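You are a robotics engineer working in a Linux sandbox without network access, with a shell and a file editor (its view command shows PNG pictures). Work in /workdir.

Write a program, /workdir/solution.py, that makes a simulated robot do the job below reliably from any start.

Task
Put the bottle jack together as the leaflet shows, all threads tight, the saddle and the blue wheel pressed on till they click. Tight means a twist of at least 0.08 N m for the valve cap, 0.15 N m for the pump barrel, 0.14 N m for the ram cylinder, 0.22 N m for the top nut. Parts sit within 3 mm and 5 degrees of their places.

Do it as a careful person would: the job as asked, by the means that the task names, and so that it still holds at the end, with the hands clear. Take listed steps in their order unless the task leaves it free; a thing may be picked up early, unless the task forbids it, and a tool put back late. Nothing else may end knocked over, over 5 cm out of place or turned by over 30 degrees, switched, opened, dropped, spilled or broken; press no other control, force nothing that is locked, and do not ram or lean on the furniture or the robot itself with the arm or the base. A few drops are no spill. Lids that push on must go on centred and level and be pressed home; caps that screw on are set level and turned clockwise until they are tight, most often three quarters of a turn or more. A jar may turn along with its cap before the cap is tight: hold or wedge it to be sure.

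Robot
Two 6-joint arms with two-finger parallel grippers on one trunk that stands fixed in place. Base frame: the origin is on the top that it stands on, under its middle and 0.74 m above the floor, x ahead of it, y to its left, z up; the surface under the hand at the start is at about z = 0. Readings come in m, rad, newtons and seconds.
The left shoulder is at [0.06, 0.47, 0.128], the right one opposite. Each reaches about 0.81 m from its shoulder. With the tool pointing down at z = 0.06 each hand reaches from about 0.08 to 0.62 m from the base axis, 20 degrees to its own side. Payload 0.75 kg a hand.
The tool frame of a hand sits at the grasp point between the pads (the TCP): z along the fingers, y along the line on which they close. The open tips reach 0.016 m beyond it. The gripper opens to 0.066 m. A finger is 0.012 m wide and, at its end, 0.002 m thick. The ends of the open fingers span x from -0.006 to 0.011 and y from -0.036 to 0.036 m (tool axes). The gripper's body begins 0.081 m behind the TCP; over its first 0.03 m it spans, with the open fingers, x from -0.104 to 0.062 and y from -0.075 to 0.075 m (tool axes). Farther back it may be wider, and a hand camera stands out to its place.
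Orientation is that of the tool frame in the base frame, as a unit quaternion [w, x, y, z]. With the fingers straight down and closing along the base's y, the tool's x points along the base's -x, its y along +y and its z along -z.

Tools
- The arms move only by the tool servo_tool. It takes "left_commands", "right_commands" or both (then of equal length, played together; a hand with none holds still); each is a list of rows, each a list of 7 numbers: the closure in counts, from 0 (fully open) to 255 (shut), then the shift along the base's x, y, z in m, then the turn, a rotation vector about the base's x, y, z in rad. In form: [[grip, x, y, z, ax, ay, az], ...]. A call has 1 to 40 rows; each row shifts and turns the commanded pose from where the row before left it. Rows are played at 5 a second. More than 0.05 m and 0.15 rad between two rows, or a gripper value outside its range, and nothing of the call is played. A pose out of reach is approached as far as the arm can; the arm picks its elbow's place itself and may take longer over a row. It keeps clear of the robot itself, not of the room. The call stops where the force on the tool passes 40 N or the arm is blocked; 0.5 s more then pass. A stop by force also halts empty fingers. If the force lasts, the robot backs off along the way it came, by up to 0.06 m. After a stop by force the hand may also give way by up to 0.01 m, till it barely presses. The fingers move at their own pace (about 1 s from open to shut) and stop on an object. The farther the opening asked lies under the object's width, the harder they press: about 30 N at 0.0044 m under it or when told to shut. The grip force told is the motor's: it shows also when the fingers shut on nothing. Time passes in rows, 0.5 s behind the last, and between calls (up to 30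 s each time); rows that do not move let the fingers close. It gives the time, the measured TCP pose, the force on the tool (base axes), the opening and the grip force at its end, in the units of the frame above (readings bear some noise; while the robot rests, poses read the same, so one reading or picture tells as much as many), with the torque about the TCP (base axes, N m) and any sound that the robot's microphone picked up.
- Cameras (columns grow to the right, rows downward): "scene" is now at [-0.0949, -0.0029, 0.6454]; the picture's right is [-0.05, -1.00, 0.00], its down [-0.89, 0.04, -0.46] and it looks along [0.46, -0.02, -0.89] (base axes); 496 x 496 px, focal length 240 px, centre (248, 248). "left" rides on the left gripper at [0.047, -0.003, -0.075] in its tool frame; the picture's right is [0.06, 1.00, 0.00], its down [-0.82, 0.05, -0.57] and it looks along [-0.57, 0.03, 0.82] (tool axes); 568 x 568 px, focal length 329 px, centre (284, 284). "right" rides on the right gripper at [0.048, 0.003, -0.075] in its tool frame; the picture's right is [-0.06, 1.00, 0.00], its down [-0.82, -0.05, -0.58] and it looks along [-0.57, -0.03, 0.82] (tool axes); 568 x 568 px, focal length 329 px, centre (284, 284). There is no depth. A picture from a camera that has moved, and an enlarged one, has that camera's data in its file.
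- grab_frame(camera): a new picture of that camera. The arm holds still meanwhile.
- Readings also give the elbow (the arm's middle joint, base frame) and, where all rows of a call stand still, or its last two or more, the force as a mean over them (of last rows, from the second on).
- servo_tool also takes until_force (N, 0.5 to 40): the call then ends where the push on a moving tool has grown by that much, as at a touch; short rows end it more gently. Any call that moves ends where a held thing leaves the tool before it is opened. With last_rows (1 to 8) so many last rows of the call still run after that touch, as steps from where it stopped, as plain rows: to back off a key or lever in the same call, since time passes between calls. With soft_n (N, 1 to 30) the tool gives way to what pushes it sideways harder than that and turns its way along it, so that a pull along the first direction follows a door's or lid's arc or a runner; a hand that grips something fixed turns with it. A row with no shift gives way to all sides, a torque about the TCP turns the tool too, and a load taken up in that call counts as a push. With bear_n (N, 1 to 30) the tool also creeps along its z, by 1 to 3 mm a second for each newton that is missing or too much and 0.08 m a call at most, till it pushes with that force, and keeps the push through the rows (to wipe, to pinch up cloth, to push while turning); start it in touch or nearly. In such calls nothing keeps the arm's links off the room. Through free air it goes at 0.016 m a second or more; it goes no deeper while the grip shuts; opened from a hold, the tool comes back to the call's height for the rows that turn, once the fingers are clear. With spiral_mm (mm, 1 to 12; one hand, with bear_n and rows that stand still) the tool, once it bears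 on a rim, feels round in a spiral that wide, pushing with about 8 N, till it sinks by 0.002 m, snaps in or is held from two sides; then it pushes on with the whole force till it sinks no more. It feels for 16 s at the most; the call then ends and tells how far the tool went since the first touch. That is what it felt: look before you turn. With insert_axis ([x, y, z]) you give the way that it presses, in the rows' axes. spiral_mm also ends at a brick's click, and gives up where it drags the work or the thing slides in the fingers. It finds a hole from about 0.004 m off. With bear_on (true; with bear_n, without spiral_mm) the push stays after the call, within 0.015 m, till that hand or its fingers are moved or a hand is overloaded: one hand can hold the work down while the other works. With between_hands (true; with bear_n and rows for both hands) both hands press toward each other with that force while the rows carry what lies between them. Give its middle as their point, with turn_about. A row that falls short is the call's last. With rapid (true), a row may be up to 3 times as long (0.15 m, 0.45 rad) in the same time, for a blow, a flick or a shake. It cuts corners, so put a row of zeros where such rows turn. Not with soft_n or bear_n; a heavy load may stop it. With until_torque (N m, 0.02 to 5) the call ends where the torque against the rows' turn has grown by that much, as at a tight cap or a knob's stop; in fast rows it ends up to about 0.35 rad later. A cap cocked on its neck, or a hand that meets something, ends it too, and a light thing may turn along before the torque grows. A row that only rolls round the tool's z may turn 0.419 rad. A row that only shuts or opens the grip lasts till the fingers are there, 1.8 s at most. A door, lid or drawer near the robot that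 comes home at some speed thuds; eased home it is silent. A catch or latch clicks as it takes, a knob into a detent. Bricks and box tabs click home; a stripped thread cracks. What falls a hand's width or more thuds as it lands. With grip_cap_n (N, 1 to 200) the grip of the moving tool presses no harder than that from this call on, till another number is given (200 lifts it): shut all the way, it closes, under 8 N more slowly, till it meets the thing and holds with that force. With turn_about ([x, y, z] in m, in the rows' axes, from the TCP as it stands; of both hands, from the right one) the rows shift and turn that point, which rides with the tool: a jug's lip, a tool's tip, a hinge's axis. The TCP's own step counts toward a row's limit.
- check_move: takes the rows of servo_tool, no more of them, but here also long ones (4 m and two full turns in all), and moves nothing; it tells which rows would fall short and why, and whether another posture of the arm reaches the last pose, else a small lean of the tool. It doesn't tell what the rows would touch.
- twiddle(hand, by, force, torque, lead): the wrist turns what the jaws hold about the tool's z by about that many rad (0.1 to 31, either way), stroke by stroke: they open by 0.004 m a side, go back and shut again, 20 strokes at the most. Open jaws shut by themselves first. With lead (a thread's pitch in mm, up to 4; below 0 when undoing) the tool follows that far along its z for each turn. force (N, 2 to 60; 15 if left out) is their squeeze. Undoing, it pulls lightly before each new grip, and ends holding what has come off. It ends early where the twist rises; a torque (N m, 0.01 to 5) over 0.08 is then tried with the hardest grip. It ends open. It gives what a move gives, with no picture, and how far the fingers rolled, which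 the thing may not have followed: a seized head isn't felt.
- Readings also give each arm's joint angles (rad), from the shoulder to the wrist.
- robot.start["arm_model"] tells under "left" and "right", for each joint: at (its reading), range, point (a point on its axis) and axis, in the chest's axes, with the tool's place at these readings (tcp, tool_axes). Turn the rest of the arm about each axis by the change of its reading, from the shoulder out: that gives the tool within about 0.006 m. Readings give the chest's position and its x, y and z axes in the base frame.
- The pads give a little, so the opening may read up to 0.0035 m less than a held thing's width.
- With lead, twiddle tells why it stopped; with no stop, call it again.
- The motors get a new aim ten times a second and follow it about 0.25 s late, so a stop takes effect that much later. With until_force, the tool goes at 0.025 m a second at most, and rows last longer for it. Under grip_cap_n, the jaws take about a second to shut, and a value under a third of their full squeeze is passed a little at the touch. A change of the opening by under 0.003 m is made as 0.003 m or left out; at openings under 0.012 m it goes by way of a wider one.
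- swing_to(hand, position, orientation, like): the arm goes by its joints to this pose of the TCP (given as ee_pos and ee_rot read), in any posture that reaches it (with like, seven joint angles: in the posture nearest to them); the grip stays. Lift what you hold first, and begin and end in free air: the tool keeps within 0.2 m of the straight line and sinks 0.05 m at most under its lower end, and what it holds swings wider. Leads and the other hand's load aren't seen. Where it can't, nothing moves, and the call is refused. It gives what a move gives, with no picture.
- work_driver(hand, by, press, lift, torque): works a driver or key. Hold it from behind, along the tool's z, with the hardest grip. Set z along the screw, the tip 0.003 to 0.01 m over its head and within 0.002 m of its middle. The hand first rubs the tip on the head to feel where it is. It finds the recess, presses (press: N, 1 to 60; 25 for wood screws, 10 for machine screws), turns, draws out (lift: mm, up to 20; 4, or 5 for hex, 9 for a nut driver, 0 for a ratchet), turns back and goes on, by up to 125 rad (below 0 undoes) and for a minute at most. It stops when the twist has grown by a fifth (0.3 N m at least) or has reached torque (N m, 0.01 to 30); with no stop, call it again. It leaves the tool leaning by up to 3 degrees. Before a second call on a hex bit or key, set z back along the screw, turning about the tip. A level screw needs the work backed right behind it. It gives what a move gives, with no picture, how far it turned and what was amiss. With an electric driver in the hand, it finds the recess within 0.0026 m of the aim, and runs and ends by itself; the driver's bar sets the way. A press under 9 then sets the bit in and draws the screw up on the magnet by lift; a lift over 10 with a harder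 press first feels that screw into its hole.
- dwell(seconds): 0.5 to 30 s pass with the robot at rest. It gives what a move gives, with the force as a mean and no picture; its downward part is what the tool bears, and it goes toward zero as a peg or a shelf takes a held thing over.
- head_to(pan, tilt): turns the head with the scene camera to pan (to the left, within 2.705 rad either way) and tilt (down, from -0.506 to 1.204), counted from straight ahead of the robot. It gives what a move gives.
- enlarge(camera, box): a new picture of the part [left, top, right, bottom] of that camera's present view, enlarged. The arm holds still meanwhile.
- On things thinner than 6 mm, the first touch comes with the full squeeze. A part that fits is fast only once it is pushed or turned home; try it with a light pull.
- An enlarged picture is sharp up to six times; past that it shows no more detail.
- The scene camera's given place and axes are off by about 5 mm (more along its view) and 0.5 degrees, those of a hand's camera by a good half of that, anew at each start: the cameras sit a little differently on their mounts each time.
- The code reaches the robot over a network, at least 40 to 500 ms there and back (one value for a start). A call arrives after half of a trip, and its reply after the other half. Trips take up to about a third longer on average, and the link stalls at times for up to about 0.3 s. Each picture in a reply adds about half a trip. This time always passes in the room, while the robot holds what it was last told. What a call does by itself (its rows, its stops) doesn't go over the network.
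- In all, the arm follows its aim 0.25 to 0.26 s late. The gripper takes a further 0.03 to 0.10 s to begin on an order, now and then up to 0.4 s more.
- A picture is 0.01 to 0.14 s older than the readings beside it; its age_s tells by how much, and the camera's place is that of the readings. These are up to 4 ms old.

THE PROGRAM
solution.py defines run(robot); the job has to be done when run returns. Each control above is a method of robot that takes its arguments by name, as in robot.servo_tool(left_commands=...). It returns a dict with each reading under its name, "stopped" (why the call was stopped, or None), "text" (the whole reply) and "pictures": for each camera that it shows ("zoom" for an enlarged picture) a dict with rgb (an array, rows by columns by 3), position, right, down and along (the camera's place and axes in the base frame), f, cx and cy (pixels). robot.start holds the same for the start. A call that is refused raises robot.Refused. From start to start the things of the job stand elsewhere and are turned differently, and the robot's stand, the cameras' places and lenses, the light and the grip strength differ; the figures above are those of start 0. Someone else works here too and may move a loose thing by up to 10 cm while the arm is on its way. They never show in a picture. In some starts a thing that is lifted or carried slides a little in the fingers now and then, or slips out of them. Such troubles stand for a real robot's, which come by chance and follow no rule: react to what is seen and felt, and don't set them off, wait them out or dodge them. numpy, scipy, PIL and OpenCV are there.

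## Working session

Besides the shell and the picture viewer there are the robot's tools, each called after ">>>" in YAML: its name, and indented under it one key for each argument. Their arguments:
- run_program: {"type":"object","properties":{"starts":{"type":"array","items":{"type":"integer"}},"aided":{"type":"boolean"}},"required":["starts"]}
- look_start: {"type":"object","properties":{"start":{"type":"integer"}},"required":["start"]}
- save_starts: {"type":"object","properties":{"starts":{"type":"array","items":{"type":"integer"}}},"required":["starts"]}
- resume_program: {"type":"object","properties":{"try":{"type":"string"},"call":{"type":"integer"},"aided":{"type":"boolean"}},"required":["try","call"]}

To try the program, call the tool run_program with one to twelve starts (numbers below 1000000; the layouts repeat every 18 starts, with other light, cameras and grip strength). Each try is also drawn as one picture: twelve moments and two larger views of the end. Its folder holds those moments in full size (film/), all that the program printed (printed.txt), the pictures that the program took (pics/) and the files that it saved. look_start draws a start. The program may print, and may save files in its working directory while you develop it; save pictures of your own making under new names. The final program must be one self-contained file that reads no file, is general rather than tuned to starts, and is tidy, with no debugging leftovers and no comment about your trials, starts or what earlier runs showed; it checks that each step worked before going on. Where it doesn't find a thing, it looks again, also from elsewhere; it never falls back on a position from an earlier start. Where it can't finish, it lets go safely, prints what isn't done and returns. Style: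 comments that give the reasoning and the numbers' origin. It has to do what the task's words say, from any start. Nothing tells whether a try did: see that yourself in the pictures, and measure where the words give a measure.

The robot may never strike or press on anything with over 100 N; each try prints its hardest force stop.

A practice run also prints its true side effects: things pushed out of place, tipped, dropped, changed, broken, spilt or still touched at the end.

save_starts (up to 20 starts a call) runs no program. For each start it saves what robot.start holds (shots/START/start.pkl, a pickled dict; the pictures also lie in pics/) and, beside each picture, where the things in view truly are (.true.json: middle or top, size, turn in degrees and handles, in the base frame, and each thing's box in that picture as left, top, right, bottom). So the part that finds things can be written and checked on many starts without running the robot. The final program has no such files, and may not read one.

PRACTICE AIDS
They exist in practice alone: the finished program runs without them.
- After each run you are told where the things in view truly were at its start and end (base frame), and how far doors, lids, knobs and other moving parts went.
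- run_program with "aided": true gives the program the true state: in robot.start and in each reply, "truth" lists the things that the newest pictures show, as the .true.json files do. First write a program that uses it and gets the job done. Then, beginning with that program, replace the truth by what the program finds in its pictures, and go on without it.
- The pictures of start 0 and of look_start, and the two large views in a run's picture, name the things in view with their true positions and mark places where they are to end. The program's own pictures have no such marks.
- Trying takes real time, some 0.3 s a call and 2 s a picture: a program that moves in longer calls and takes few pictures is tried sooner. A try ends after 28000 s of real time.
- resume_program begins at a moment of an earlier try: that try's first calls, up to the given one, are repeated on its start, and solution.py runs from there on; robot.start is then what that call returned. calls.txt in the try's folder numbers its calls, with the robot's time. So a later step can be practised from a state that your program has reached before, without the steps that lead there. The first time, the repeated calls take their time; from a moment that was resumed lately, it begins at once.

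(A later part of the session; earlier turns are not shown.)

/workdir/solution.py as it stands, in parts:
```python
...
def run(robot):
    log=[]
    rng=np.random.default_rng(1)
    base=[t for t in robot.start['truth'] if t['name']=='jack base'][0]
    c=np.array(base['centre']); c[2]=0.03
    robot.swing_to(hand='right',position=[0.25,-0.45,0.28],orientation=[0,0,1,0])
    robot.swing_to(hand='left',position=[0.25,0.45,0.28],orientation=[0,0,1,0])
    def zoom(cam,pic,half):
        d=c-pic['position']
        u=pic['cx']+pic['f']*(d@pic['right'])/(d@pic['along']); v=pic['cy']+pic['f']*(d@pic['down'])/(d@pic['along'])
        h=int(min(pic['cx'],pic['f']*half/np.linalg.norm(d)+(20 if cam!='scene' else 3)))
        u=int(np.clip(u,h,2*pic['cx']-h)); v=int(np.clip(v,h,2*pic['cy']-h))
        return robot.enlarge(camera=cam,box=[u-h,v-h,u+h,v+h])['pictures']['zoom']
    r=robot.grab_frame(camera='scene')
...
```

View /tmp/a.png

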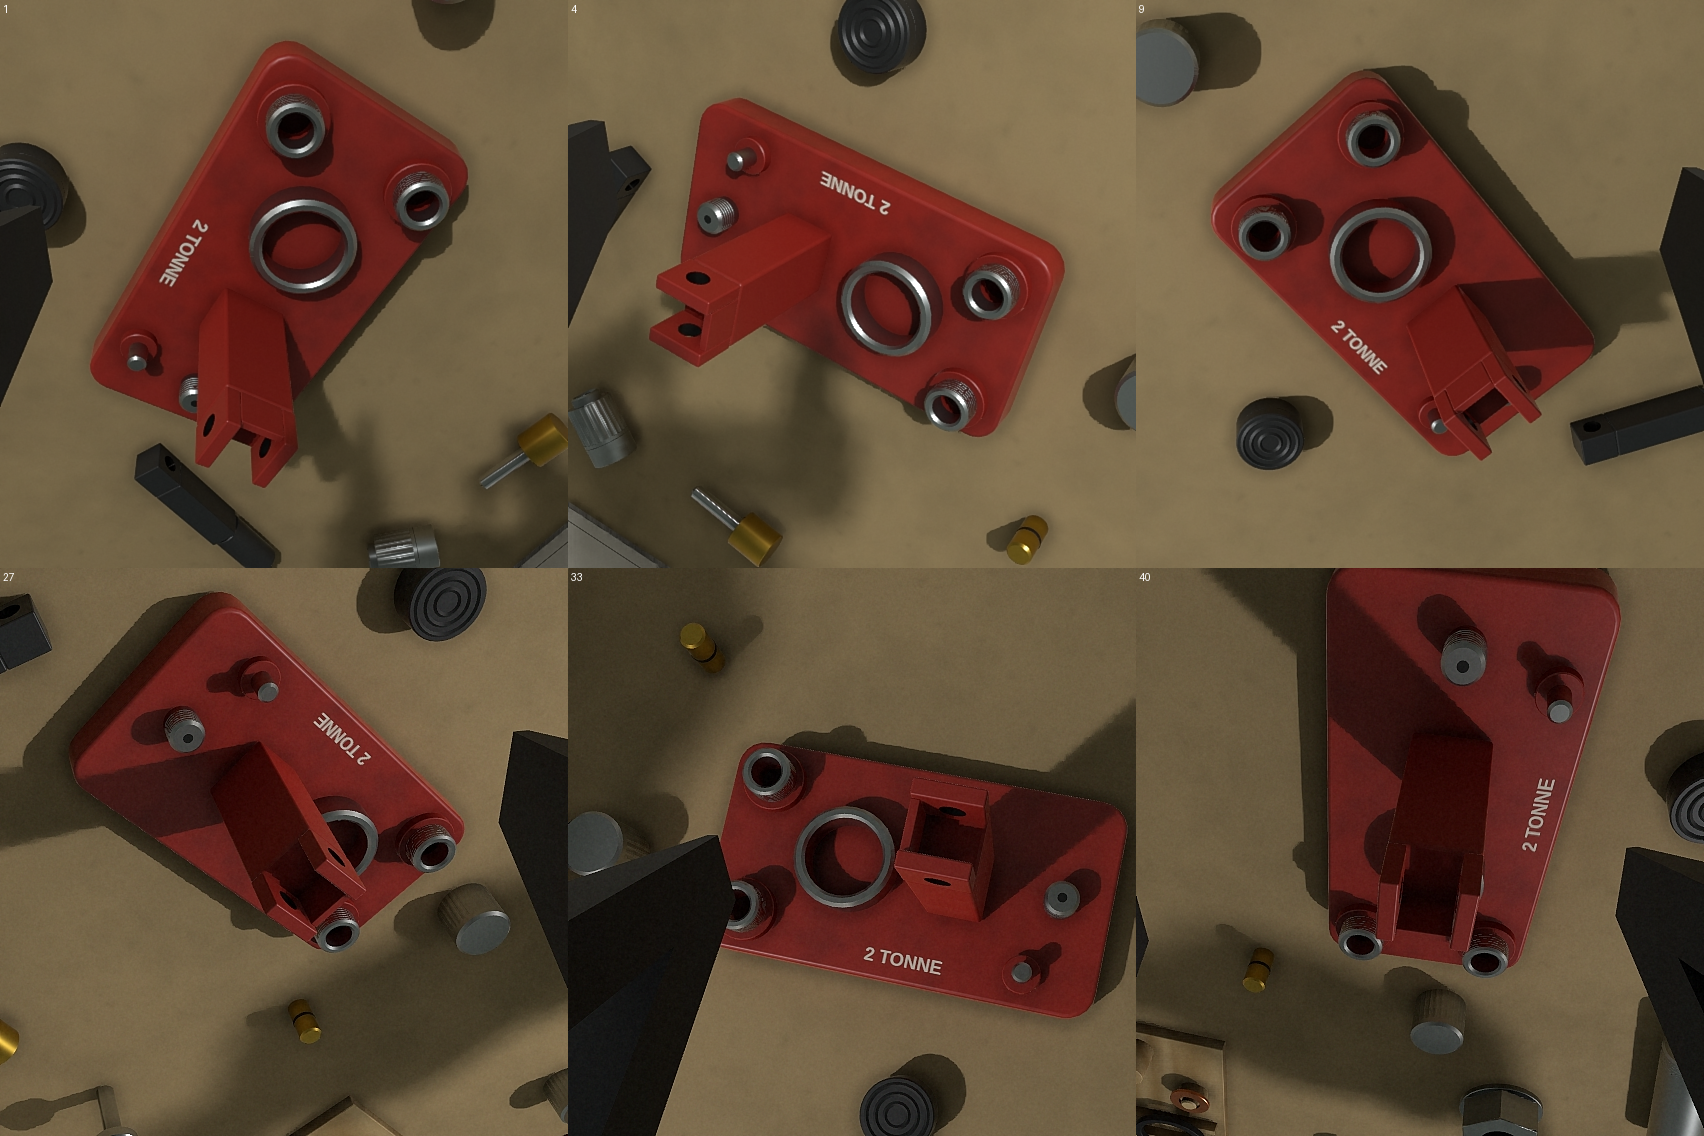

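```bash
cd /workdir/dev; cat > m1_geometry.py <<'EOF'
import itertools

import cv2
import numpy as np
from scipy.optimize import least_squares, linear_sum_assignment
from scipy.spatial.transform import Rotation

MM = 1e-3
DEG = np.pi / 180
X, Y, Z = np.eye(3)


# ---------------------------------------------------------------- rigid motions

def turn(vector):
    """The rotation matrix of a rotation vector."""
    return cv2.Rodrigues(np.asarray(vector, float).reshape(3, 1))[0]


def turn_of(matrix):
    """The rotation vector of a rotation matrix."""
    return Rotation.from_matrix(matrix[:3, :3]).as_rotvec()


def pose(at=(0, 0, 0), rot=None):
    """A 4 x 4 pose from a place and a rotation (vector or matrix)."""
    T = np.eye(4)
    T[:3, 3] = at
    if rot is not None:
        T[:3, :3] = rot if np.ndim(rot) == 2 else turn(rot)
    return T


def inv(T):
    return pose(-T[:3, :3].T @ T[:3, 3], T[:3, :3].T)


def carry(T, points):
    return np.asarray(points, float) @ T[:3, :3].T + T[:3, 3]


def shifted(T, by):
    """The pose moved along the axes that it is given in."""
    return pose(T[:3, 3] + by, T[:3, :3])


def nudged(T, step):
    """The pose moved by step[:3] and turned by step[3:], in its own axes."""
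    return T @ pose(step[:3], step[3:])


def step_between(A, B):
    """The step that nudges A to B."""
    D = inv(A) @ B
    return np.r_[D[:3, 3], turn_of(D)]


def unit(v):
    v = np.asarray(v, float)
    return v / np.maximum(np.linalg.norm(v, axis=-1, keepdims=True), 1e-12)


def swing(a, b):
    """The smallest rotation that takes direction a to direction b."""
    axis = np.cross(a, b)
    return turn(unit(axis) * np.arctan2(np.linalg.norm(axis), np.dot(a, b)))


def yaw_of(T):
    return np.arctan2(T[1, 0], T[0, 0])


def wrap(angle):
    return (angle + np.pi) % (2 * np.pi) - np.pi


# ---------------------------------------------------------------- solids

EDGE_STEP = 1.5 * MM   # spacing of the points that stand for an edge


def line_points(a, b):
    n = int(np.clip(np.linalg.norm(b - a) / EDGE_STEP, 1, 40))
    return a + ((np.arange(n) + 0.5) / n)[:, None] * (b - a), np.tile(unit(b - a), (n, 1))


class Lathe:
    """A turned solid. Its outline is a list of (radius, height) in mm that runs
    outward along the underside, up the outside and inward along the top."""

    def __init__(self, stuff, outline, at=(0, 0, 0), rot=None):
        self.stuff = stuff
        self.T = pose(np.array(at) * MM, rot)
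        self.outline = o = np.array(outline, float) * MM
        self.r0, self.z0 = o[:-1].T
        self.dr, self.dz = np.diff(o, axis=0).T
        low, high = o[:, 1].min(), o[:, 1].max()
        self.centre = carry(self.T, [0, 0, (low + high) / 2])
        self.radius = np.hypot(o[:, 0].max(), (high - low) / 2)
        points, tangents = [], []
        for r, z in (o[:-1] if np.allclose(o[0], o[-1]) else o):
            if r > 0:
                n = int(np.clip(2 * np.pi * r / EDGE_STEP, 24, 72))
                c, s = np.cos(np.arange(n) * 2 * np.pi / n), np.sin(np.arange(n) * 2 * np.pi / n)
                points.append(np.c_[r * c, r * s, np.full(n, z)])
                tangents.append(np.c_[-s, c, np.zeros(n)])
        self.points = carry(self.T, np.vstack(points))
        self.tangents = np.vstack(tangents) @ self.T[:3, :3].T

    def edges(self, eye):
        """Its circles, and the lines along which sight from the eye grazes its walls."""
        e = carry(inv(self.T), eye)
        away, side = np.hypot(e[0], e[1]), np.arctan2(e[1], e[0])
        points, tangents = [self.points], [self.tangents]
        for r0, z0, dr, dz in zip(self.r0, self.z0, self.dr, self.dz):
            if dz > 1.4 * MM and abs(r0 + dr / dz * (e[2] - z0)) < away:
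                half = np.arccos((r0 + dr / dz * (e[2] - z0)) / away)
                for a in (side - half, side + half):
                    u = np.array([np.cos(a), np.sin(a), 0])
                    p, t = line_points(*carry(self.T, [u * r0 + Z * z0, u * (r0 + dr) + Z * (z0 + dz)]))
                    points.append(p)
                    tangents.append(t)
        return np.vstack(points), np.vstack(tangents)

    def hit(self, eye, rays):
        """How far each ray goes till it meets the solid, and the normal there."""
        o, d = carry(inv(self.T), eye), rays @ self.T[:3, :3]
        dx, dy, dz = d.T[:, :, None]
        flat = np.abs(self.dz) < 1e-9
        slope = self.dr / np.where(flat, 1, self.dz)
        r_eye = self.r0 + slope * (o[2] - self.z0)
        a = dx * dx + dy * dy - (slope * dz) ** 2
        b = o[0] * dx + o[1] * dy - r_eye * slope * dz
        c = o[0] ** 2 + o[1] ** 2 - r_eye ** 2
        with np.errstate(all="ignore"):
            root = np.sqrt(b * b - a * c)
            t = np.where(flat, (self.z0 - o[2]) / dz, np.stack([(-b - root) / a, (-b + root) / a]))
            share = np.where(flat, (np.hypot(o[0] + t * dx, o[1] + t * dy) - self.r0) / self.dr,
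                             (o[2] + t * dz - self.z0) / self.dz)
            t = np.where((share >= 0) & (share <= 1) & (t > 0), t, np.inf).min(axis=0)
        k = t.argmin(axis=1)
        t = t[np.arange(len(t)), k]
        outward = unit((o + np.where(np.isfinite(t), t, 0)[:, None] * d) * [1, 1, 0])
        return t, unit(outward * self.dz[k, None] - Z * self.dr[k, None]) @ self.T[:3, :3].T


class Block:
    """A convex solid between two polygons with as many corners each (mm)."""

    def __init__(self, stuff, lower, upper):
        self.stuff = stuff
        lower, upper = np.array(lower, float) * MM, np.array(upper, float) * MM
        self.corners = np.vstack([lower, upper])
        self.centre = self.corners.mean(axis=0)
        self.radius = np.linalg.norm(self.corners - self.centre, axis=1).max()
        after, above = np.roll(lower, -1, axis=0), np.roll(upper, -1, axis=0)
        walls = unit(np.cross(above - lower, upper - after))
        ends = [unit(np.cross(p[len(p) // 3] - p[0], p[2 * len(p) // 3] - p[0])) for p in (lower, upper)]
        on = np.vstack([(lower + after + upper + above) / 4, lower[:1], upper[:1]])
        normals = np.vstack([walls, ends])
        self.normals = normals * np.sign(np.sum(normals * (on - self.centre), axis=1))[:, None]
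        self.offsets = np.sum(self.normals * on, axis=1)
        walls = self.normals[:-2]
        sharp = np.sum(walls * np.roll(walls, 1, axis=0), axis=1) < np.cos(35 * DEG)
        lines = [*zip(lower, after), *zip(upper, above), *zip(lower[sharp], upper[sharp])]
        self.points, self.tangents = map(np.vstack, zip(*(line_points(a, b) for a, b in lines)))

    def edges(self, eye):
        return self.points, self.tangents

    def hit(self, eye, rays):
        rate = rays @ self.normals.T
        with np.errstate(all="ignore"):
            t = (self.offsets - self.normals @ eye) / rate
        enter = np.where(rate < 0, t, -np.inf)
        near, far = enter.max(axis=1), np.where(rate >= 0, t, np.inf).min(axis=1)
        return np.where((near < far) & (near > 0), near, np.inf), self.normals[enter.argmax(axis=1)]


def prism(stuff, polygon, z0, z1):
    return Block(stuff, [(x, y, z0) for x, y in polygon], [(x, y, z1) for x, y in polygon])


def box(stuff, x0, x1, y0, y1, z0, z1):
    return prism(stuff, [(x0, y0), (x1, y0), (x1, y1), (x0, y1)], z0, z1)


def rounded(half_x, half_y, radius):
    """A rectangle with round corners."""
    return [(sx * (half_x - radius) + radius * np.cos(a), sy * (half_y - radius) + radius * np.sin(a))
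            for k, (sx, sy) in enumerate([(1, 1), (-1, 1), (-1, -1), (1, -1)])
            for a in (k + np.linspace(0, 1, 5)) * np.pi / 2]


def cast(bodies, rays):
    """What rays from the origin meet first among bodies, a list of (solids, pose):
    the distance, the body's number (-1 for none), the stuff and the normal."""
    far, owner = np.full(len(rays), np.inf), np.full(len(rays), -1)
    stuff, normal = np.zeros(len(rays), int), np.zeros((len(rays), 3))
    for number, (solids, T) in enumerate(bodies):
        eye, local = inv(T)[:3, 3], rays @ T[:3, :3]
        for solid in solids:
            to = solid.centre - eye
            close = np.flatnonzero(to @ to - (local @ to) ** 2 < 1.01 * solid.radius ** 2)
            if len(close):
                t, n = solid.hit(eye, local[close])
                first = t < far[close]
                k = close[first]
                far[k], owner[k], stuff[k], normal[k] = t[first], number, solid.stuff, n[first] @ T[:3, :3].T
    return far, owner, stuff, normal
EOF
cat > m3_vision.py <<'EOF'


# ---------------------------------------------------------------- pictures and edges

class Picture:
    """One picture. T is the camera's pose, with x to the right, y down and z along the view."""

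    def __init__(self, shot):
        self.rgb = cv2.GaussianBlur(shot["rgb"].astype(np.float32), (0, 0), 0.7)
        self.f, self.centre = shot["f"], np.array([shot["cx"], shot["cy"]]) - 0.5
        axes = Rotation.from_matrix(np.c_[shot["right"], shot["down"], shot["along"]])
        self.T = pose(shot["position"], axes.as_matrix())
        self.size = np.array(self.rgb.shape[1::-1])

    def pixels(self, points):
        """Where points, given in the camera's axes, are in the picture."""
        return points[..., :2] / np.maximum(points[..., 2:], 1e-3) * self.f + self.centre

    def rays(self, pixels):
        flat = (np.asarray(pixels, float) - self.centre) / self.f
        return unit(np.concatenate([flat, np.ones(flat.shape[:-1] + (1,))], axis=-1))

    def inside(self, pixels, margin=3):
        return np.all((pixels > margin) & (pixels < self.size - 1 - margin), axis=-1)

    def colours(self, pixels):
        pixels = pixels.astype(np.float32)
        return cv2.remap(self.rgb, pixels[..., 0], pixels[..., 1], cv2.INTER_LINEAR,
                         borderMode=cv2.BORDER_REPLICATE)


class Outline:
    """The edges of one body that the camera should see, given what hides it."""

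    def __init__(self, pic, solids, T, others=()):
        points, tangents = map(np.vstack, zip(*(s.edges(inv(T)[:3, 3]) for s in solids)))
        seen = carry(T, points)
        at = pic.pixels(seen)
        along = pic.pixels(seen + 0.1 * MM * tangents @ T[:3, :3].T) - at
        # An edge that points at the camera has no direction in the picture.
        keep = np.flatnonzero(pic.inside(at) & (seen[:, 2] > 0.02)
                              & (np.linalg.norm(along, axis=1) > 0.2 * 0.1 * MM * pic.f / seen[:, 2]))
        at, normal = at[keep], unit(along[keep])[:, ::-1] * [1, -1]
        depth = np.linalg.norm(seen[keep], axis=1)
        aside = normal * (0.25 * MM * pic.f / depth)[:, None]
        bodies = [(solids, T), *others]
        (far0, own0, stuff0, n0), (far1, own1, stuff1, n1) = (
            cast(bodies, pic.rays(at + s * aside)) for s in (-1, 1))
        visible = (np.minimum(far0, far1) > depth - 2.5 * MM) & ((own0 == 0) | (own1 == 0))
        with np.errstate(invalid="ignore"):
            gap = np.abs(far0 - far1) > 3 * MM
        unlike = stuff0 != stuff1
        crease = np.sum(n0 * n1, axis=1) < np.cos(25 * DEG)
        use = visible & (unlike | gap | crease)
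        self.index, self.points, self.normal = keep[use], points[keep[use]], normal[use]
        self.sides = np.c_[stuff0, stuff1][use]
        # Faces of one stuff differ by shading alone, which is less sure than a change of stuff.
        self.weight = np.where(unlike, 1.0, np.where(gap, 0.6, 0.35))[use]


def contrast(pic, outline, at, reach):
    """How much of an edge there is at each step across the outline, within reach pixels.
    Shadows change brightness but hardly the hue, so a change of hue counts more."""
    steps = np.arange(-reach - 1, reach + 2)
    across = at[:, None] + steps[:, None] * outline.normal[:, None]
    along = (outline.normal[:, ::-1] * [1, -1])[:, None]
    rgb = sum(pic.colours(across + k * along) for k in (-1.2, 0, 1.2)) / 3
    change = (rgb[:, 2:] - rgb[:, :-2]) / 2
    mean = cv2.blur(rgb, (7, 1))[:, 1:-1]
    level = np.linalg.norm(mean, axis=2) + 25
    bright = np.sum(change * unit(mean), axis=2)
    hue = change - bright[..., None] * unit(mean)
    strength = np.sqrt(bright ** 2 + 6 * np.sum(hue ** 2, axis=2)) / level
    # Where red paint meets anything else, the redness must change the right way.
    sign = (outline.sides[:, 1] == RED).astype(float) - (outline.sides[:, 0] == RED)
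    redder = 4 * (hue[..., 0] - hue[..., 1]) * sign[:, None] / level
    return np.where(sign[:, None] != 0, np.clip(np.minimum(strength, redder), 0, None), strength)


def nearest_edges(strength, spread):
    """For each row the offset of the best edge, favouring near ones, and how sure it is."""
    reach = strength.shape[1] // 2
    left, mid, right = strength[:, :-2], strength[:, 1:-1], strength[:, 2:]
    steps = np.arange(1 - reach, reach)
    sure = mid / (mid + 0.04)
    merit = np.where((mid > left) & (mid >= right), sure * np.exp(-0.5 * (steps / spread) ** 2), 0)
    k = np.arange(len(mid)), merit.argmax(axis=1)
    fine = 0.5 * (left[k] - right[k]) / np.minimum(left[k] - 2 * mid[k] + right[k], -1e-9)
    return steps[k[1]] + np.clip(fine, -0.5, 0.5), np.where(merit[k] > 0, sure[k], 0) ** 2


def fit(pic, solids, T, doubt, others=(), reach=6, prior=None):
    """Fit a body's pose in the camera's axes to the edges in the picture. doubt holds the standard
    deviations of its prior pose along and about its own axes. Gives the pose, the share of the
    outline that lies on edges, and the 6 x 6 information that the picture gave."""
    prior = T if prior is None else prior
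    stiff = np.diag(1 / np.square(doubt))
    info, share = np.zeros((6, 6)), 0.0
    for n, spread in enumerate(np.geomspace(max(reach / 2, 1.5), 1.5, 6)):
        if n % 3 == 0:
            outline = Outline(pic, solids, T, others)
            if len(outline.points) < 12:
                return T, 0.0, info
        at = pic.pixels(carry(T, outline.points))
        offset, sure = nearest_edges(contrast(pic, outline, at, int(2 * spread) + 2), spread)
        goal = np.sum(at * outline.normal, axis=1) + offset
        for _ in range(3):
            seen = carry(T, outline.points)
            miss = goal - np.sum(pic.pixels(seen) * outline.normal, axis=1)
            lever = np.c_[outline.normal, -np.sum(outline.normal * seen[:, :2], axis=1) / seen[:, 2]]
            lever = (lever * pic.f / seen[:, 2:]) @ T[:3, :3]
            J = np.c_[lever, np.cross(outline.points, lever)]
            # Neighbouring points err alike, so each counts as if it were unsure by 1.5 pixels.
            w = outline.weight * sure / (1 + (miss / (0.55 * spread)) ** 2) ** 2 / 1.5 ** 2
            info = (J.T * w) @ J
            T = nudged(T, np.linalg.solve(info + stiff, (J.T * w) @ miss + stiff @ step_between(T, prior)))
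        share = np.sum(outline.weight * np.sqrt(sure) * (np.abs(miss) < 1.3)) / np.sum(outline.weight)
    return T, share, info


def slide(pic, solids, T, reach, others=()):
    """Shift a body's outline over the picture by up to reach pixels to where it best meets edges.
    Gives the pose, turned about the camera accordingly."""
    outline = Outline(pic, solids, T, others)
    if len(outline.points) < 12:
        return T
    at = pic.pixels(carry(T, outline.points))
    shift = np.zeros(2)
    # Edges are looked up across the outline only, which is exact for short shifts: hence two rounds.
    for span in (reach, max(reach // 3, 3)):
        wide = int(1.5 * span) + 1
        strength = contrast(pic, outline, at + shift, wide)
        merit = cv2.GaussianBlur(strength / (strength + 0.05), (0, 0), 0.6 + span / 25, sigmaY=0.01)
        grid = np.arange(-span, span + 1, 1 + span // 16)
        shifts = np.array(list(itertools.product(grid, grid)), float)
        column = np.rint(shifts @ outline.normal.T).astype(int) + wide
        shift = shift + shifts[np.argmax(merit[np.arange(len(at)), column] @ outline.weight)]
    middle = at.mean(axis=0)
    return pose(rot=swing(pic.rays(middle), pic.rays(middle + shift))) @ T
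EOF
cat > lib.py <<'EOF'
import glob,os,pickle,sys,time
from PIL import Image, ImageDraw
_d=os.path.dirname(os.path.abspath(__file__))
def source(): return ''.join(open(f).read() for f in sorted(glob.glob(_d+'/m[0-9]*.py')))
for _f in sorted(glob.glob(_d+'/m[0-9]*.py')): exec(compile(open(_f).read(),_f,'exec'))
np.set_printoptions(precision=2,suppress=True,linewidth=170)
def overlay(pic,bodies,scale=1,cols=((0,255,0),(0,255,255),(255,0,255),(255,255,0)),gain=1.4,others=()):
    im=np.clip(pic.rgb*gain,0,255).astype(np.uint8)
    im=cv2.resize(im,None,fx=scale,fy=scale,interpolation=cv2.INTER_CUBIC)
    for i,(s,T) in enumerate(bodies):
        o=Outline(pic,s,T,[b for j,b in enumerate(bodies) if j!=i]+list(others))
        for p in pic.pixels(carry(T,o.points)):
            q=np.rint((p+.5)*scale-.5).astype(int); im[max(q[1],0):q[1]+1+(scale>=2),max(q[0],0):q[0]+1+(scale>=2)]=cols[i%len(cols)]
    return im
def sheet(ims,n,fn='/tmp/a.png',labels=None):
    h=max(i.shape[0] for i in ims); w=max(i.shape[1] for i in ims)
    W=Image.new('RGB',(w*n,h*((len(ims)+n-1)//n)))
    for k,i in enumerate(ims):
        im=Image.fromarray(np.ascontiguousarray(i))
        if labels: ImageDraw.Draw(im).text((3,3),str(labels[k]),fill=(255,255,255))
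        W.paste(im,(w*(k%n),h*(k//n)))
    W.save(fn)
EOF
cat > m2_parts.py <<'EOF'
TABLE, RED, STEEL, BLACK, BRASS, BLUE, COPPER, YELLOW, FINGER = range(9)
EOF
cat > basefit.py <<'EOF'
from lib import *
P0=dict(hx=87,hy=47,cr=12,ph=14,ch=1.0,px=-68,py=30,pz=30,pr=10,pb=7,fr=13,fz=18,rx=-27,rz=24,ro=20.5,ri=16,x0=9,x1=35,wy=15,iy=10,z1=80,z2=102,hxx=22,hz=91,hr=5,sx=64,sz=26,sr=7,sh=2,wx=52,wyy=-30,wz=28,wr=4,wfr=8,wfz=17,cx0=9,cx1=35)
def model(p):
    g=type('g',(),p)
    S=[prism(RED,rounded(g.hx,g.hy,g.cr),0,g.ph)]
    for s in (-1,1):
        S.append(Lathe(STEEL,[(g.pr,g.fz),(g.pr,g.pz-.8),(g.pr-.8,g.pz),(g.pb+.7,g.pz),(g.pb,g.pz-.7),(g.pb,g.fz)],(g.px,s*g.py,0)))
        S.append(Lathe(RED,[(g.fr,g.ph),(g.fr,g.fz),(0,g.fz)],(g.px,s*g.py,0)))
        S.append(box(RED,g.cx0,g.cx1,*sorted((s*g.iy,s*g.wy)),g.z1,g.z2))
        for yy,sg in ((s*g.wy,s),(s*g.iy,-s)):
            S.append(Lathe(BLACK,[(g.hr,0.05),(0,0.05)],(g.hxx,yy,g.hz),-sg*X*np.pi/2))
    S.append(Lathe(STEEL,[(g.ro,g.ph),(g.ro,g.rz-.6),(g.ro-.6,g.rz),(g.ri+.8,g.rz),(g.ri,g.rz-.8),(g.ri,g.ph)],(g.rx,0,0)))
    S.append(box(RED,g.x0,g.x1,-g.wy,g.wy,g.ph,g.z1))
    S.append(Lathe(STEEL,[(g.sr,g.ph),(g.sr,g.sz-.7),(g.sr-.7,g.sz),(0,g.sz)],(g.sx,0,0)))
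    S.append(Lathe(BLACK,[(g.sh,g.sz+.05),(0,g.sz+.05)],(g.sx,0,0)))
    S.append(Lathe(STEEL,[(g.wr,g.wfz),(g.wr,g.wz-.6),(g.wr-.6,g.wz),(0,g.wz)],(g.wx,g.wyy,0)))
    S.append(Lathe(RED,[(g.wfr,g.ph),(g.wfr,g.wfz),(0,g.wfz)],(g.wx,g.wyy,0)))
    return S
if __name__=='__main__':
    log=pickle.load(open('../runs/006_start3/log.pkl','rb'))
    B=pose((0.279,0.058,0),Z*-90*DEG)
    ann={1:{'pm':(294,128),'pp':(423,203),'r':(303,246),'w':(136,361),'hm':(208,427),'hi':(266,446)},
     4:{'pm':(423,296),'pp':(380,409),'r':(318,307),'w':(166,160),'s':(142,218),'hm':(130,278),'hi':(121,330),'c1':(89,268),'c2':(134,303)},
     9:{'pp':(237,142),'pm':(128,236),'r':(244,255),'w':(303,427)},
     27:{'s':(186,169),'w':(267,123),'pm':(433,285),'pp':(338,365),'hm':(336,289)},
     33:{'pp':(198,204),'r':(277,289),'s':(494,330),'w':(453,404),'hm':(369,313),'hi':(386,244),'c1':(411,298),'c2':(328,288)},
     40:{'s':(327,97),'w':(424,143),'pp':(224,376),'pm':(350,393)}}
    keys='px py pz rx rz sx sz wx wyy wz hxx hz wy iy cx0 cx1'.split()
    pics={k:Picture(log[k]['pic']) for k in ann}
    def res(x):
        p=dict(P0); p.update(zip(keys,x)); g=type('g',(),p)
        pts=dict(pm=(g.px,-g.py,g.pz),pp=(g.px,g.py,g.pz),r=(g.rx,0,g.rz),w=(g.wx,g.wyy,g.wz),s=(g.sx,0,g.sz),hm=(g.hxx,-g.wy,g.hz),hi=(g.hxx,g.iy,g.hz),c1=(g.cx1,-g.wy,102),c2=(g.cx0,-g.wy,102))
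        out=[(x[:len(keys)]-[P0[k] for k in keys])/5]
        for i,k in enumerate(ann):
            d=x[len(keys)+6*i:][:6]; T=inv(nudged(pics[k].T,d*np.r_[[MM]*3,[DEG]*3]))@B
            out+= [d/[10,10,6,3,3,3]]+[pics[k].pixels(carry(T,np.array(pts[n])*MM))-v for n,v in ann[k].items()]
        return np.concatenate(out)
    r=least_squares(res,np.r_[[P0[k] for k in keys],np.zeros(36)])
    print(r.cost,dict(zip(keys,r.x.round(1).tolist())),r.x[len(keys):].reshape(6,6))
    p=dict(P0); p.update(zip(keys,r.x)); p['x0']=p['cx0']; p['x1']=p['cx1']; S=model(p); ims=[]
    for i,k in enumerate(ann):
        T=inv(nudged(pics[k].T,r.x[len(keys)+6*i:][:6]*np.r_[[MM]*3,[DEG]*3]))@B
        t=time.time(); T,sh,_=fit(pics[k],S,T,[.01]*3+[.05]*3); print(sh,time.time()-t)
        ims.append(overlay(pics[k],[(S,T)]))
    sheet(ims,3); pickle.dump(p,open('/tmp/p.pkl','wb'))
EOF
python3 basefit.py
```

```text
121.94780150782462 {'px': -67.1, 'py': 29.6, 'pz': 26.2, 'rx': -25.8, 'rz': 23.8, 'sx': 67.1, 'sz': 26.8, 'wx': 57.1, 'wyy': -34.0, 'wz': 29.9, 'hxx': 23.1, 'hz': 90.5, 'wy': 15.9, 'iy': 7.1, 'cx0': 10.7, 'cx1': 35.4} [[  2.46 -15.29   1.82  -1.49   0.64  -0.33]
 [  3.25  -0.58   3.89   0.06   1.    -0.98]
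 [ -1.3   -3.3   -2.76   0.51   0.28  -0.79]
 [  8.75  -2.38   0.09  -2.39  -1.46  -4.32]
 [-20.79  23.81  -3.15   5.75   1.26  -4.57]
 [ -0.15   6.66   5.56   0.3   -0.24  -4.8 ]]
0.3542944201559142 0.051201820373535156
0.34192890214860544 0.05036139488220215
0.3718008137653653 0.04738640785217285
0.39828526855236235 0.04602169990539551
0.38778625657081073 0.0454716682434082
0.41806593880389686 0.037337541580200195
```

View /tmp/a.png

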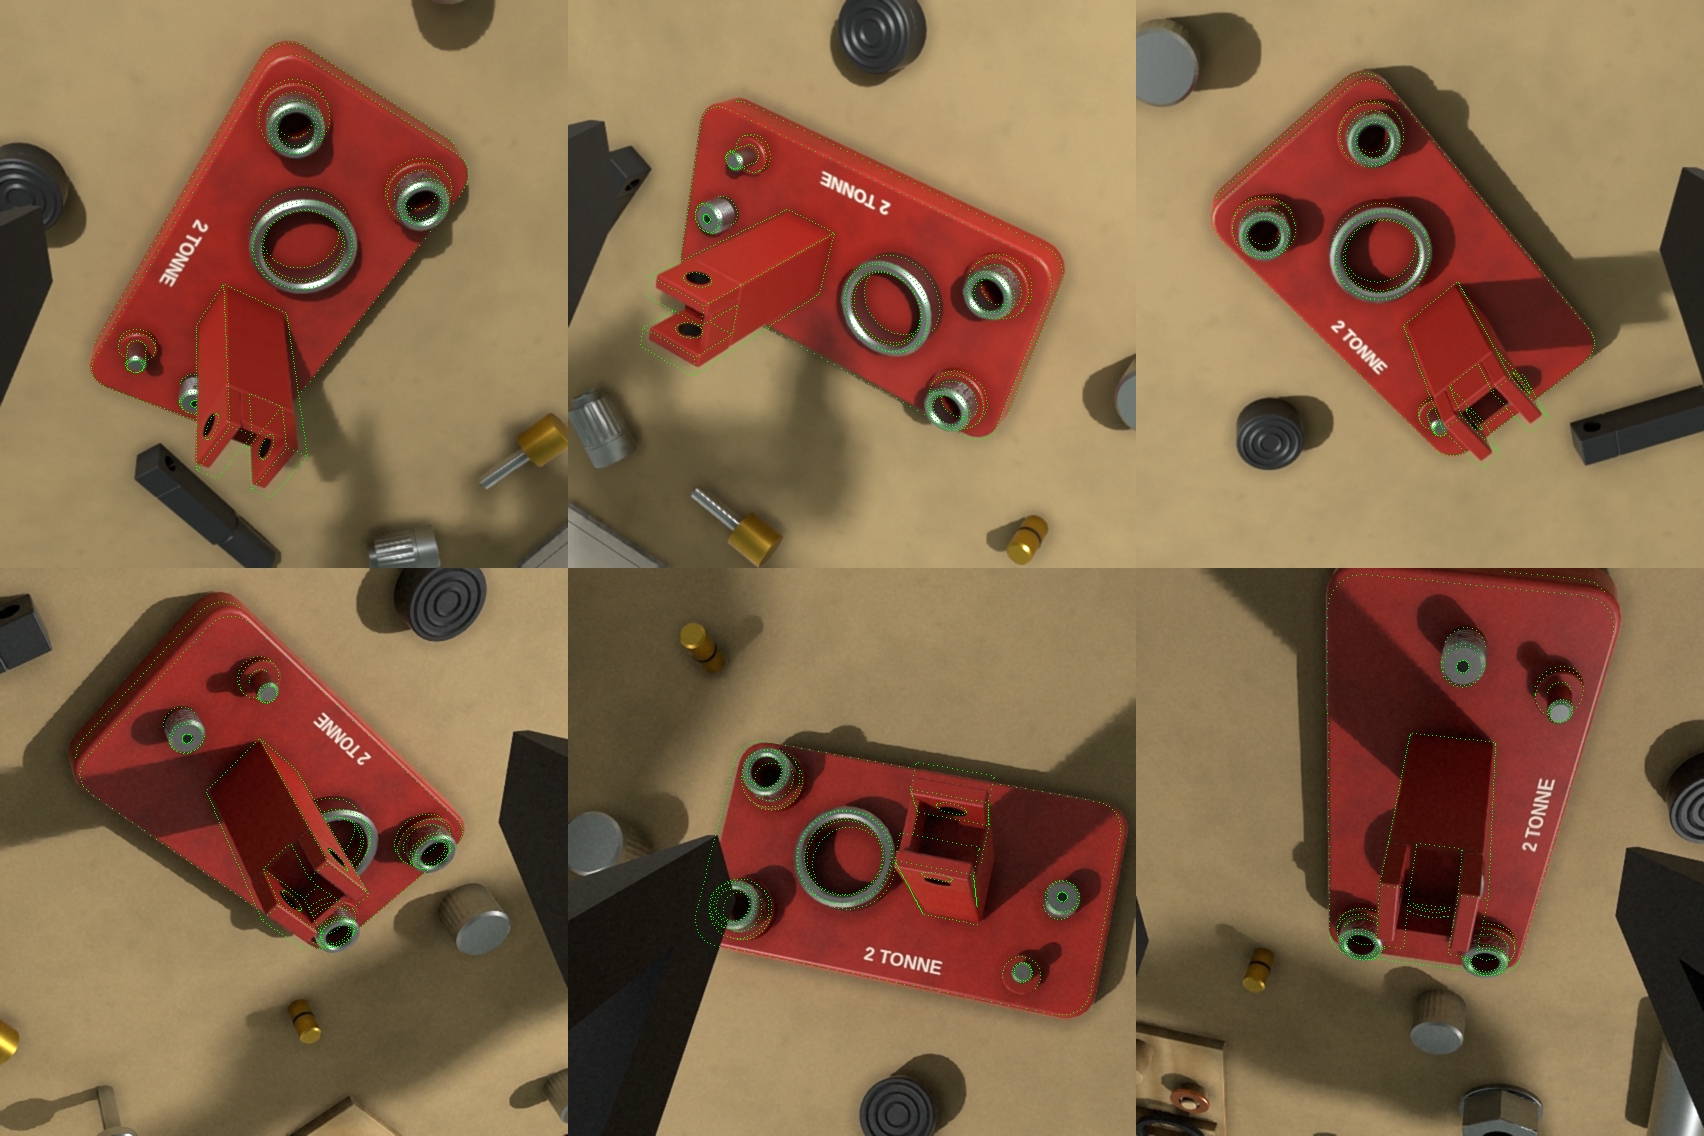

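```bash
cd /workdir/dev; cat > ba.py <<'EOF'
from lib import *
def allpts(S,T): return np.vstack([s.edges(inv(T)[:3,3])[0] for s in S])
def ba(model,p,keys,views,spreads,doubt=[.01]*3+[.05]*3,psig=3.0,verbose=True):
    """views: list of dict(pic,T,[prior],[others],[doubt]); refines p[keys] and each T"""
    p=dict(p)
    for spread in spreads:
        S=model(p); Sd=[model({**p,k:p[k]+1e-4}) for k in keys]
        H=np.eye(len(keys))/psig**2; g=np.zeros(len(keys)); keep=[]; shs=[]
        for v in views:
            pic,T=v['pic'],v['T']; o=Outline(pic,S,T,v.get('others',()))
            if len(o.points)<12: continue
            seen=carry(T,o.points); at=pic.pixels(seen)
            miss,sure=nearest_edges(contrast(pic,o,at,int(2*spread)+2),spread)
            lever=np.c_[o.normal,-np.sum(o.normal*seen[:,:2],1)/seen[:,2]]; lever=(lever*pic.f/seen[:,2:])@T[:3,:3]
            J=np.c_[lever,np.cross(o.points,lever)]
            n0=len(allpts(S,T)); K=[]
            for s in Sd:
                a=allpts(s,T); K.append(np.sum(lever*(a[o.index]-o.points),1)/1e-4 if len(a)==n0 else np.zeros(len(J)))
            K=np.array(K).T
            w=o.weight*sure/(1+(miss/(.7*spread))**2)**2
            st=np.diag(1/np.square(v.get('doubt',doubt)))
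            A=np.linalg.inv((J.T*w)@J+st); Bm=(J.T*w)@K; a=(J.T*w)@miss+st@step_between(T,v.get('prior',T))
            H+=(K.T*w)@K-Bm.T@A@Bm; g+=(K.T*w)@miss-Bm.T@A@a; keep.append((v,A,Bm,a))
            v['share']=np.sum(o.weight*np.sqrt(sure)*(abs(miss)<1.3))/o.weight.sum(); shs.append(v['share'])
        d=np.linalg.solve(H,g)*1.3
        for k,x in zip(keys,d): p[k]=float(p[k]+x)
        for v,A,Bm,a in keep: v['T']=nudged(v['T'],A@(a-Bm@d))
    if verbose:
        sd=np.sqrt(np.diag(np.linalg.inv(H)))
        print('share',np.mean(shs).round(3),' '.join(f'{k}={p[k]:.2f}'+(f'(±{s:.1f})' if s>.15 else '') for k,s in zip(keys,sd)))
    return p
EOF
cat > basefit2.py <<'EOF'
from ba import *
P0=dict(hx=87,hy=47,cr=12,ph=16,ch=1.0,px=-67,py=30,pz=28,pr=10,pb=7,fr=13,fz=18.2,rx=-26,rz=24,ro=20.5,ri=16,x0=11,x1=35,wy=14,iy=9.5,z1=81,z2=102,hxx=23,hz=91,hr=5,sx=67,sz=28,sr=7,sh=2,wx=57,wyy=-33,wz=30,wr=4,wfr=8,wfz=19,bx=13.5,bz=95,pc=.8,pc2=.8,rc=.6,rc2=.8,sc=.7,wc=.6)
def model(p):
    g=type('g',(),p)
    S=[prism(RED,rounded(g.hx,g.hy,g.cr),0,g.ph-g.ch),Block(RED,[(x,y,g.ph-g.ch) for x,y in rounded(g.hx,g.hy,g.cr)],[(x,y,g.ph) for x,y in rounded(g.hx-g.ch,g.hy-g.ch,g.cr-g.ch)])]
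    for s in (-1,1):
        S.append(Lathe(STEEL,[(g.pr,g.fz),(g.pr,g.pz-g.pc),(g.pr-g.pc,g.pz),(g.pb+g.pc2,g.pz),(g.pb,g.pz-g.pc2),(g.pb,g.fz)],(g.px,s*g.py,0)))
        S.append(Lathe(RED,[(g.fr,g.ph),(g.fr,g.fz),(0,g.fz)],(g.px,s*g.py,0)))
        S.append(box(RED,g.x0,g.x1,*sorted((s*g.iy,s*g.wy)),g.z1,g.z2))
        for yy,sg in ((s*g.wy,s),(s*g.iy,-s)):
            S.append(Lathe(BLACK,[(g.hr,0.05),(0,0.05)],(g.hxx,yy,g.hz),-sg*X*np.pi/2))
    S.append(Lathe(STEEL,[(g.ro,g.ph),(g.ro,g.rz-g.rc),(g.ro-g.rc,g.rz),(g.ri+g.rc2,g.rz),(g.ri,g.rz-g.rc2),(g.ri,g.ph)],(g.rx,0,0)))
    S.append(box(RED,g.x0,g.x1,-g.wy,g.wy,g.ph,g.z1))
    S.append(box(RED,g.x0,g.bx,-g.iy,g.iy,g.z1,g.bz))
    S.append(Lathe(STEEL,[(g.sr,g.ph),(g.sr,g.sz-g.sc),(g.sr-g.sc,g.sz),(0,g.sz)],(g.sx,0,0)))
    S.append(Lathe(BLACK,[(g.sh,g.sz+.05),(0,g.sz+.05)],(g.sx,0,0)))
    S.append(Lathe(STEEL,[(g.wr,g.wfz),(g.wr,g.wz-g.wc),(g.wr-g.wc,g.wz),(0,g.wz)],(g.wx,g.wyy,0)))
    S.append(Lathe(RED,[(g.wfr,g.ph),(g.wfr,g.wfz),(0,g.wfz)],(g.wx,g.wyy,0)))
    return S
if __name__=='__main__':
    p={k:v+0.0137 for k,v in P0.items()}; p.update(hx=87,hy=47)
    S=model(p); views=[]
    for st,B in ((3,pose((0.279,0.058,0),Z*-90*DEG)),(7,pose((0.235,0.009,0),Z*-90*DEG))):
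        for k,l in enumerate(pickle.load(open(f'../runs/006_start{st}/log.pkl','rb'))):
            pic=Picture(l['pic']); T0=inv(pic.T)@B; best=None
            for yaw in (-5,0,5):
                T=slide(pic,S,nudged(T0,[0,0,0,0,0,yaw*DEG]),70); T,sh,_=fit(pic,S,T,[.01]*3+[.03]*3,reach=14); T,sh,_=fit(pic,S,T,[.01]*3+[.03]*3,reach=6)
                if best is None or sh>best[0]: best=sh,T
            views.append(dict(pic=pic,T=best[1],share=best[0],st=st,k=k))
    print(np.array([v['share'] for v in views]))
    good=[v for v in views if v['share']>0.3 and v['k']]
    keys=[k for k in P0 if k not in('hx','hy')]
    for sp in ([4]*3,[2.5]*4,[1.5]*6): p=ba(model,p,keys,good,sp)
    S=model(p)
    for v in views: v['T'],v['share'],v['info']=fit(v['pic'],S,v['T'],[.01]*3+[.03]*3,reach=8)
    print(np.array([v['share'] for v in views]))
    pickle.dump((p,[{k:x for k,x in v.items() if k!='pic'} for v in views]),open('basefit.pkl','wb'))
    sheet([overlay(views[k]['pic'],[(S,views[k]['T'])],1.5) for k in (4,33)],2)
EOF
time python3 basefit2.py
```

```text
[0.52 0.51 0.57 0.52 0.44 0.52 0.5  0.51 0.51 0.55 0.56 0.41 0.43 0.5  0.54 0.54 0.52 0.46 0.52 0.45 0.49 0.4  0.53 0.46 0.43 0.36 0.51 0.46 0.42 0.39 0.35 0.4  0.47
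 0.43 0.41 0.33 0.4  0.5  0.38 0.54 0.42 0.39 0.44 0.45 0.49 0.39 0.45 0.5  0.42 0.52 0.48 0.56 0.44 0.52 0.51 0.51 0.55 0.55 0.38 0.52 0.49 0.46 0.52 0.49 0.36 0.54
 0.46 0.47 0.52 0.51 0.48 0.46 0.51 0.51 0.36 0.4  0.39 0.45 0.36 0.51 0.36 0.49 0.46 0.48 0.35 0.49 0.34 0.5  0.47 0.42 0.53 0.41 0.43 0.58 0.49 0.49 0.39 0.42]
share 0.521 cr=11.65 ph=16.94 ch=0.24 px=-67.19 py=29.58 pz=30.64 pr=10.41 pb=6.59 fr=12.95 fz=20.91 rx=-26.89 rz=28.46 ro=21.50 ri=16.67 x0=10.74 x1=34.29 wy=14.40 iy=9.25 z1=82.05 z2=101.74 hxx=23.23 hz=91.53 hr=4.21 sx=65.95 sz=29.76 sr=6.93 sh=1.74 wx=56.05 wyy=-33.19 wz=31.77 wr=3.93 wfr=7.76 wfz=20.52 bx=12.78 bz=97.03 pc=0.54 pc2=-0.01 rc=0.60 rc2=-0.09 sc=0.46 wc=-0.03
share 0.66 cr=11.75 ph=16.68 ch=0.08 px=-67.22 py=29.25 pz=31.22 pr=10.41 pb=6.37 fr=13.00 fz=22.27 rx=-27.00 rz=28.76 ro=21.64 ri=16.60 x0=10.67 x1=34.08 wy=14.43 iy=9.17 z1=82.08 z2=101.68 hxx=23.25 hz=91.75 hr=4.02 sx=65.53 sz=30.54 sr=7.11 sh=1.80 wx=55.53 wyy=-33.19 wz=32.24 wr=3.99 wfr=7.80 wfz=21.54 bx=12.23 bz=97.31 pc=0.01 pc2=-0.12 rc=0.01 rc2=-0.08 sc=1.27 wc=-0.04
share 0.665 cr=11.85 ph=16.11 ch=0.05 px=-67.16 py=29.19 pz=30.95 pr=10.42 pb=6.37 fr=12.90 fz=22.26 rx=-27.01 rz=28.48 ro=21.64 ri=16.54 x0=10.63 x1=33.96 wy=14.43 iy=9.16 z1=81.72 z2=101.34 hxx=23.16 hz=91.58 hr=3.97 sx=65.36 sz=30.26 sr=7.22 sh=1.80 wx=55.37 wyy=-33.13 wz=31.92 wr=4.03 wfr=7.81 wfz=21.20 bx=11.87 bz=96.92 pc=0.03 pc2=-0.10 rc=0.02 rc2=-0.05 sc=1.45 wc=-0.02
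[0.76 0.74 0.76 0.75 0.73 0.77 0.7  0.7  0.73 0.75 0.75 0.66 0.71 0.74 0.7  0.73 0.77 0.65 0.73 0.68 0.72 0.57 0.74 0.73 0.65 0.44 0.74 0.73 0.49 0.59 0.42 0.44 0.66
 0.7  0.57 0.42 0.54 0.75 0.45 0.76 0.39 0.54 0.71 0.49 0.69 0.73 0.72 0.75 0.74 0.76 0.73 0.74 0.69 0.74 0.75 0.72 0.73 0.73 0.62 0.67 0.75 0.61 0.72 0.71 0.58 0.73
 0.72 0.68 0.74 0.73 0.7  0.7  0.72 0.76 0.73 0.59 0.73 0.62 0.58 0.71 0.56 0.69 0.67 0.74 0.55 0.63 0.62 0.71 0.72 0.64 0.72 0.6  0.66 0.77 0.7  0.74 0.71 0.71]
real	2m20.369s
user	3m59.800s
sys	0m3.322s
```

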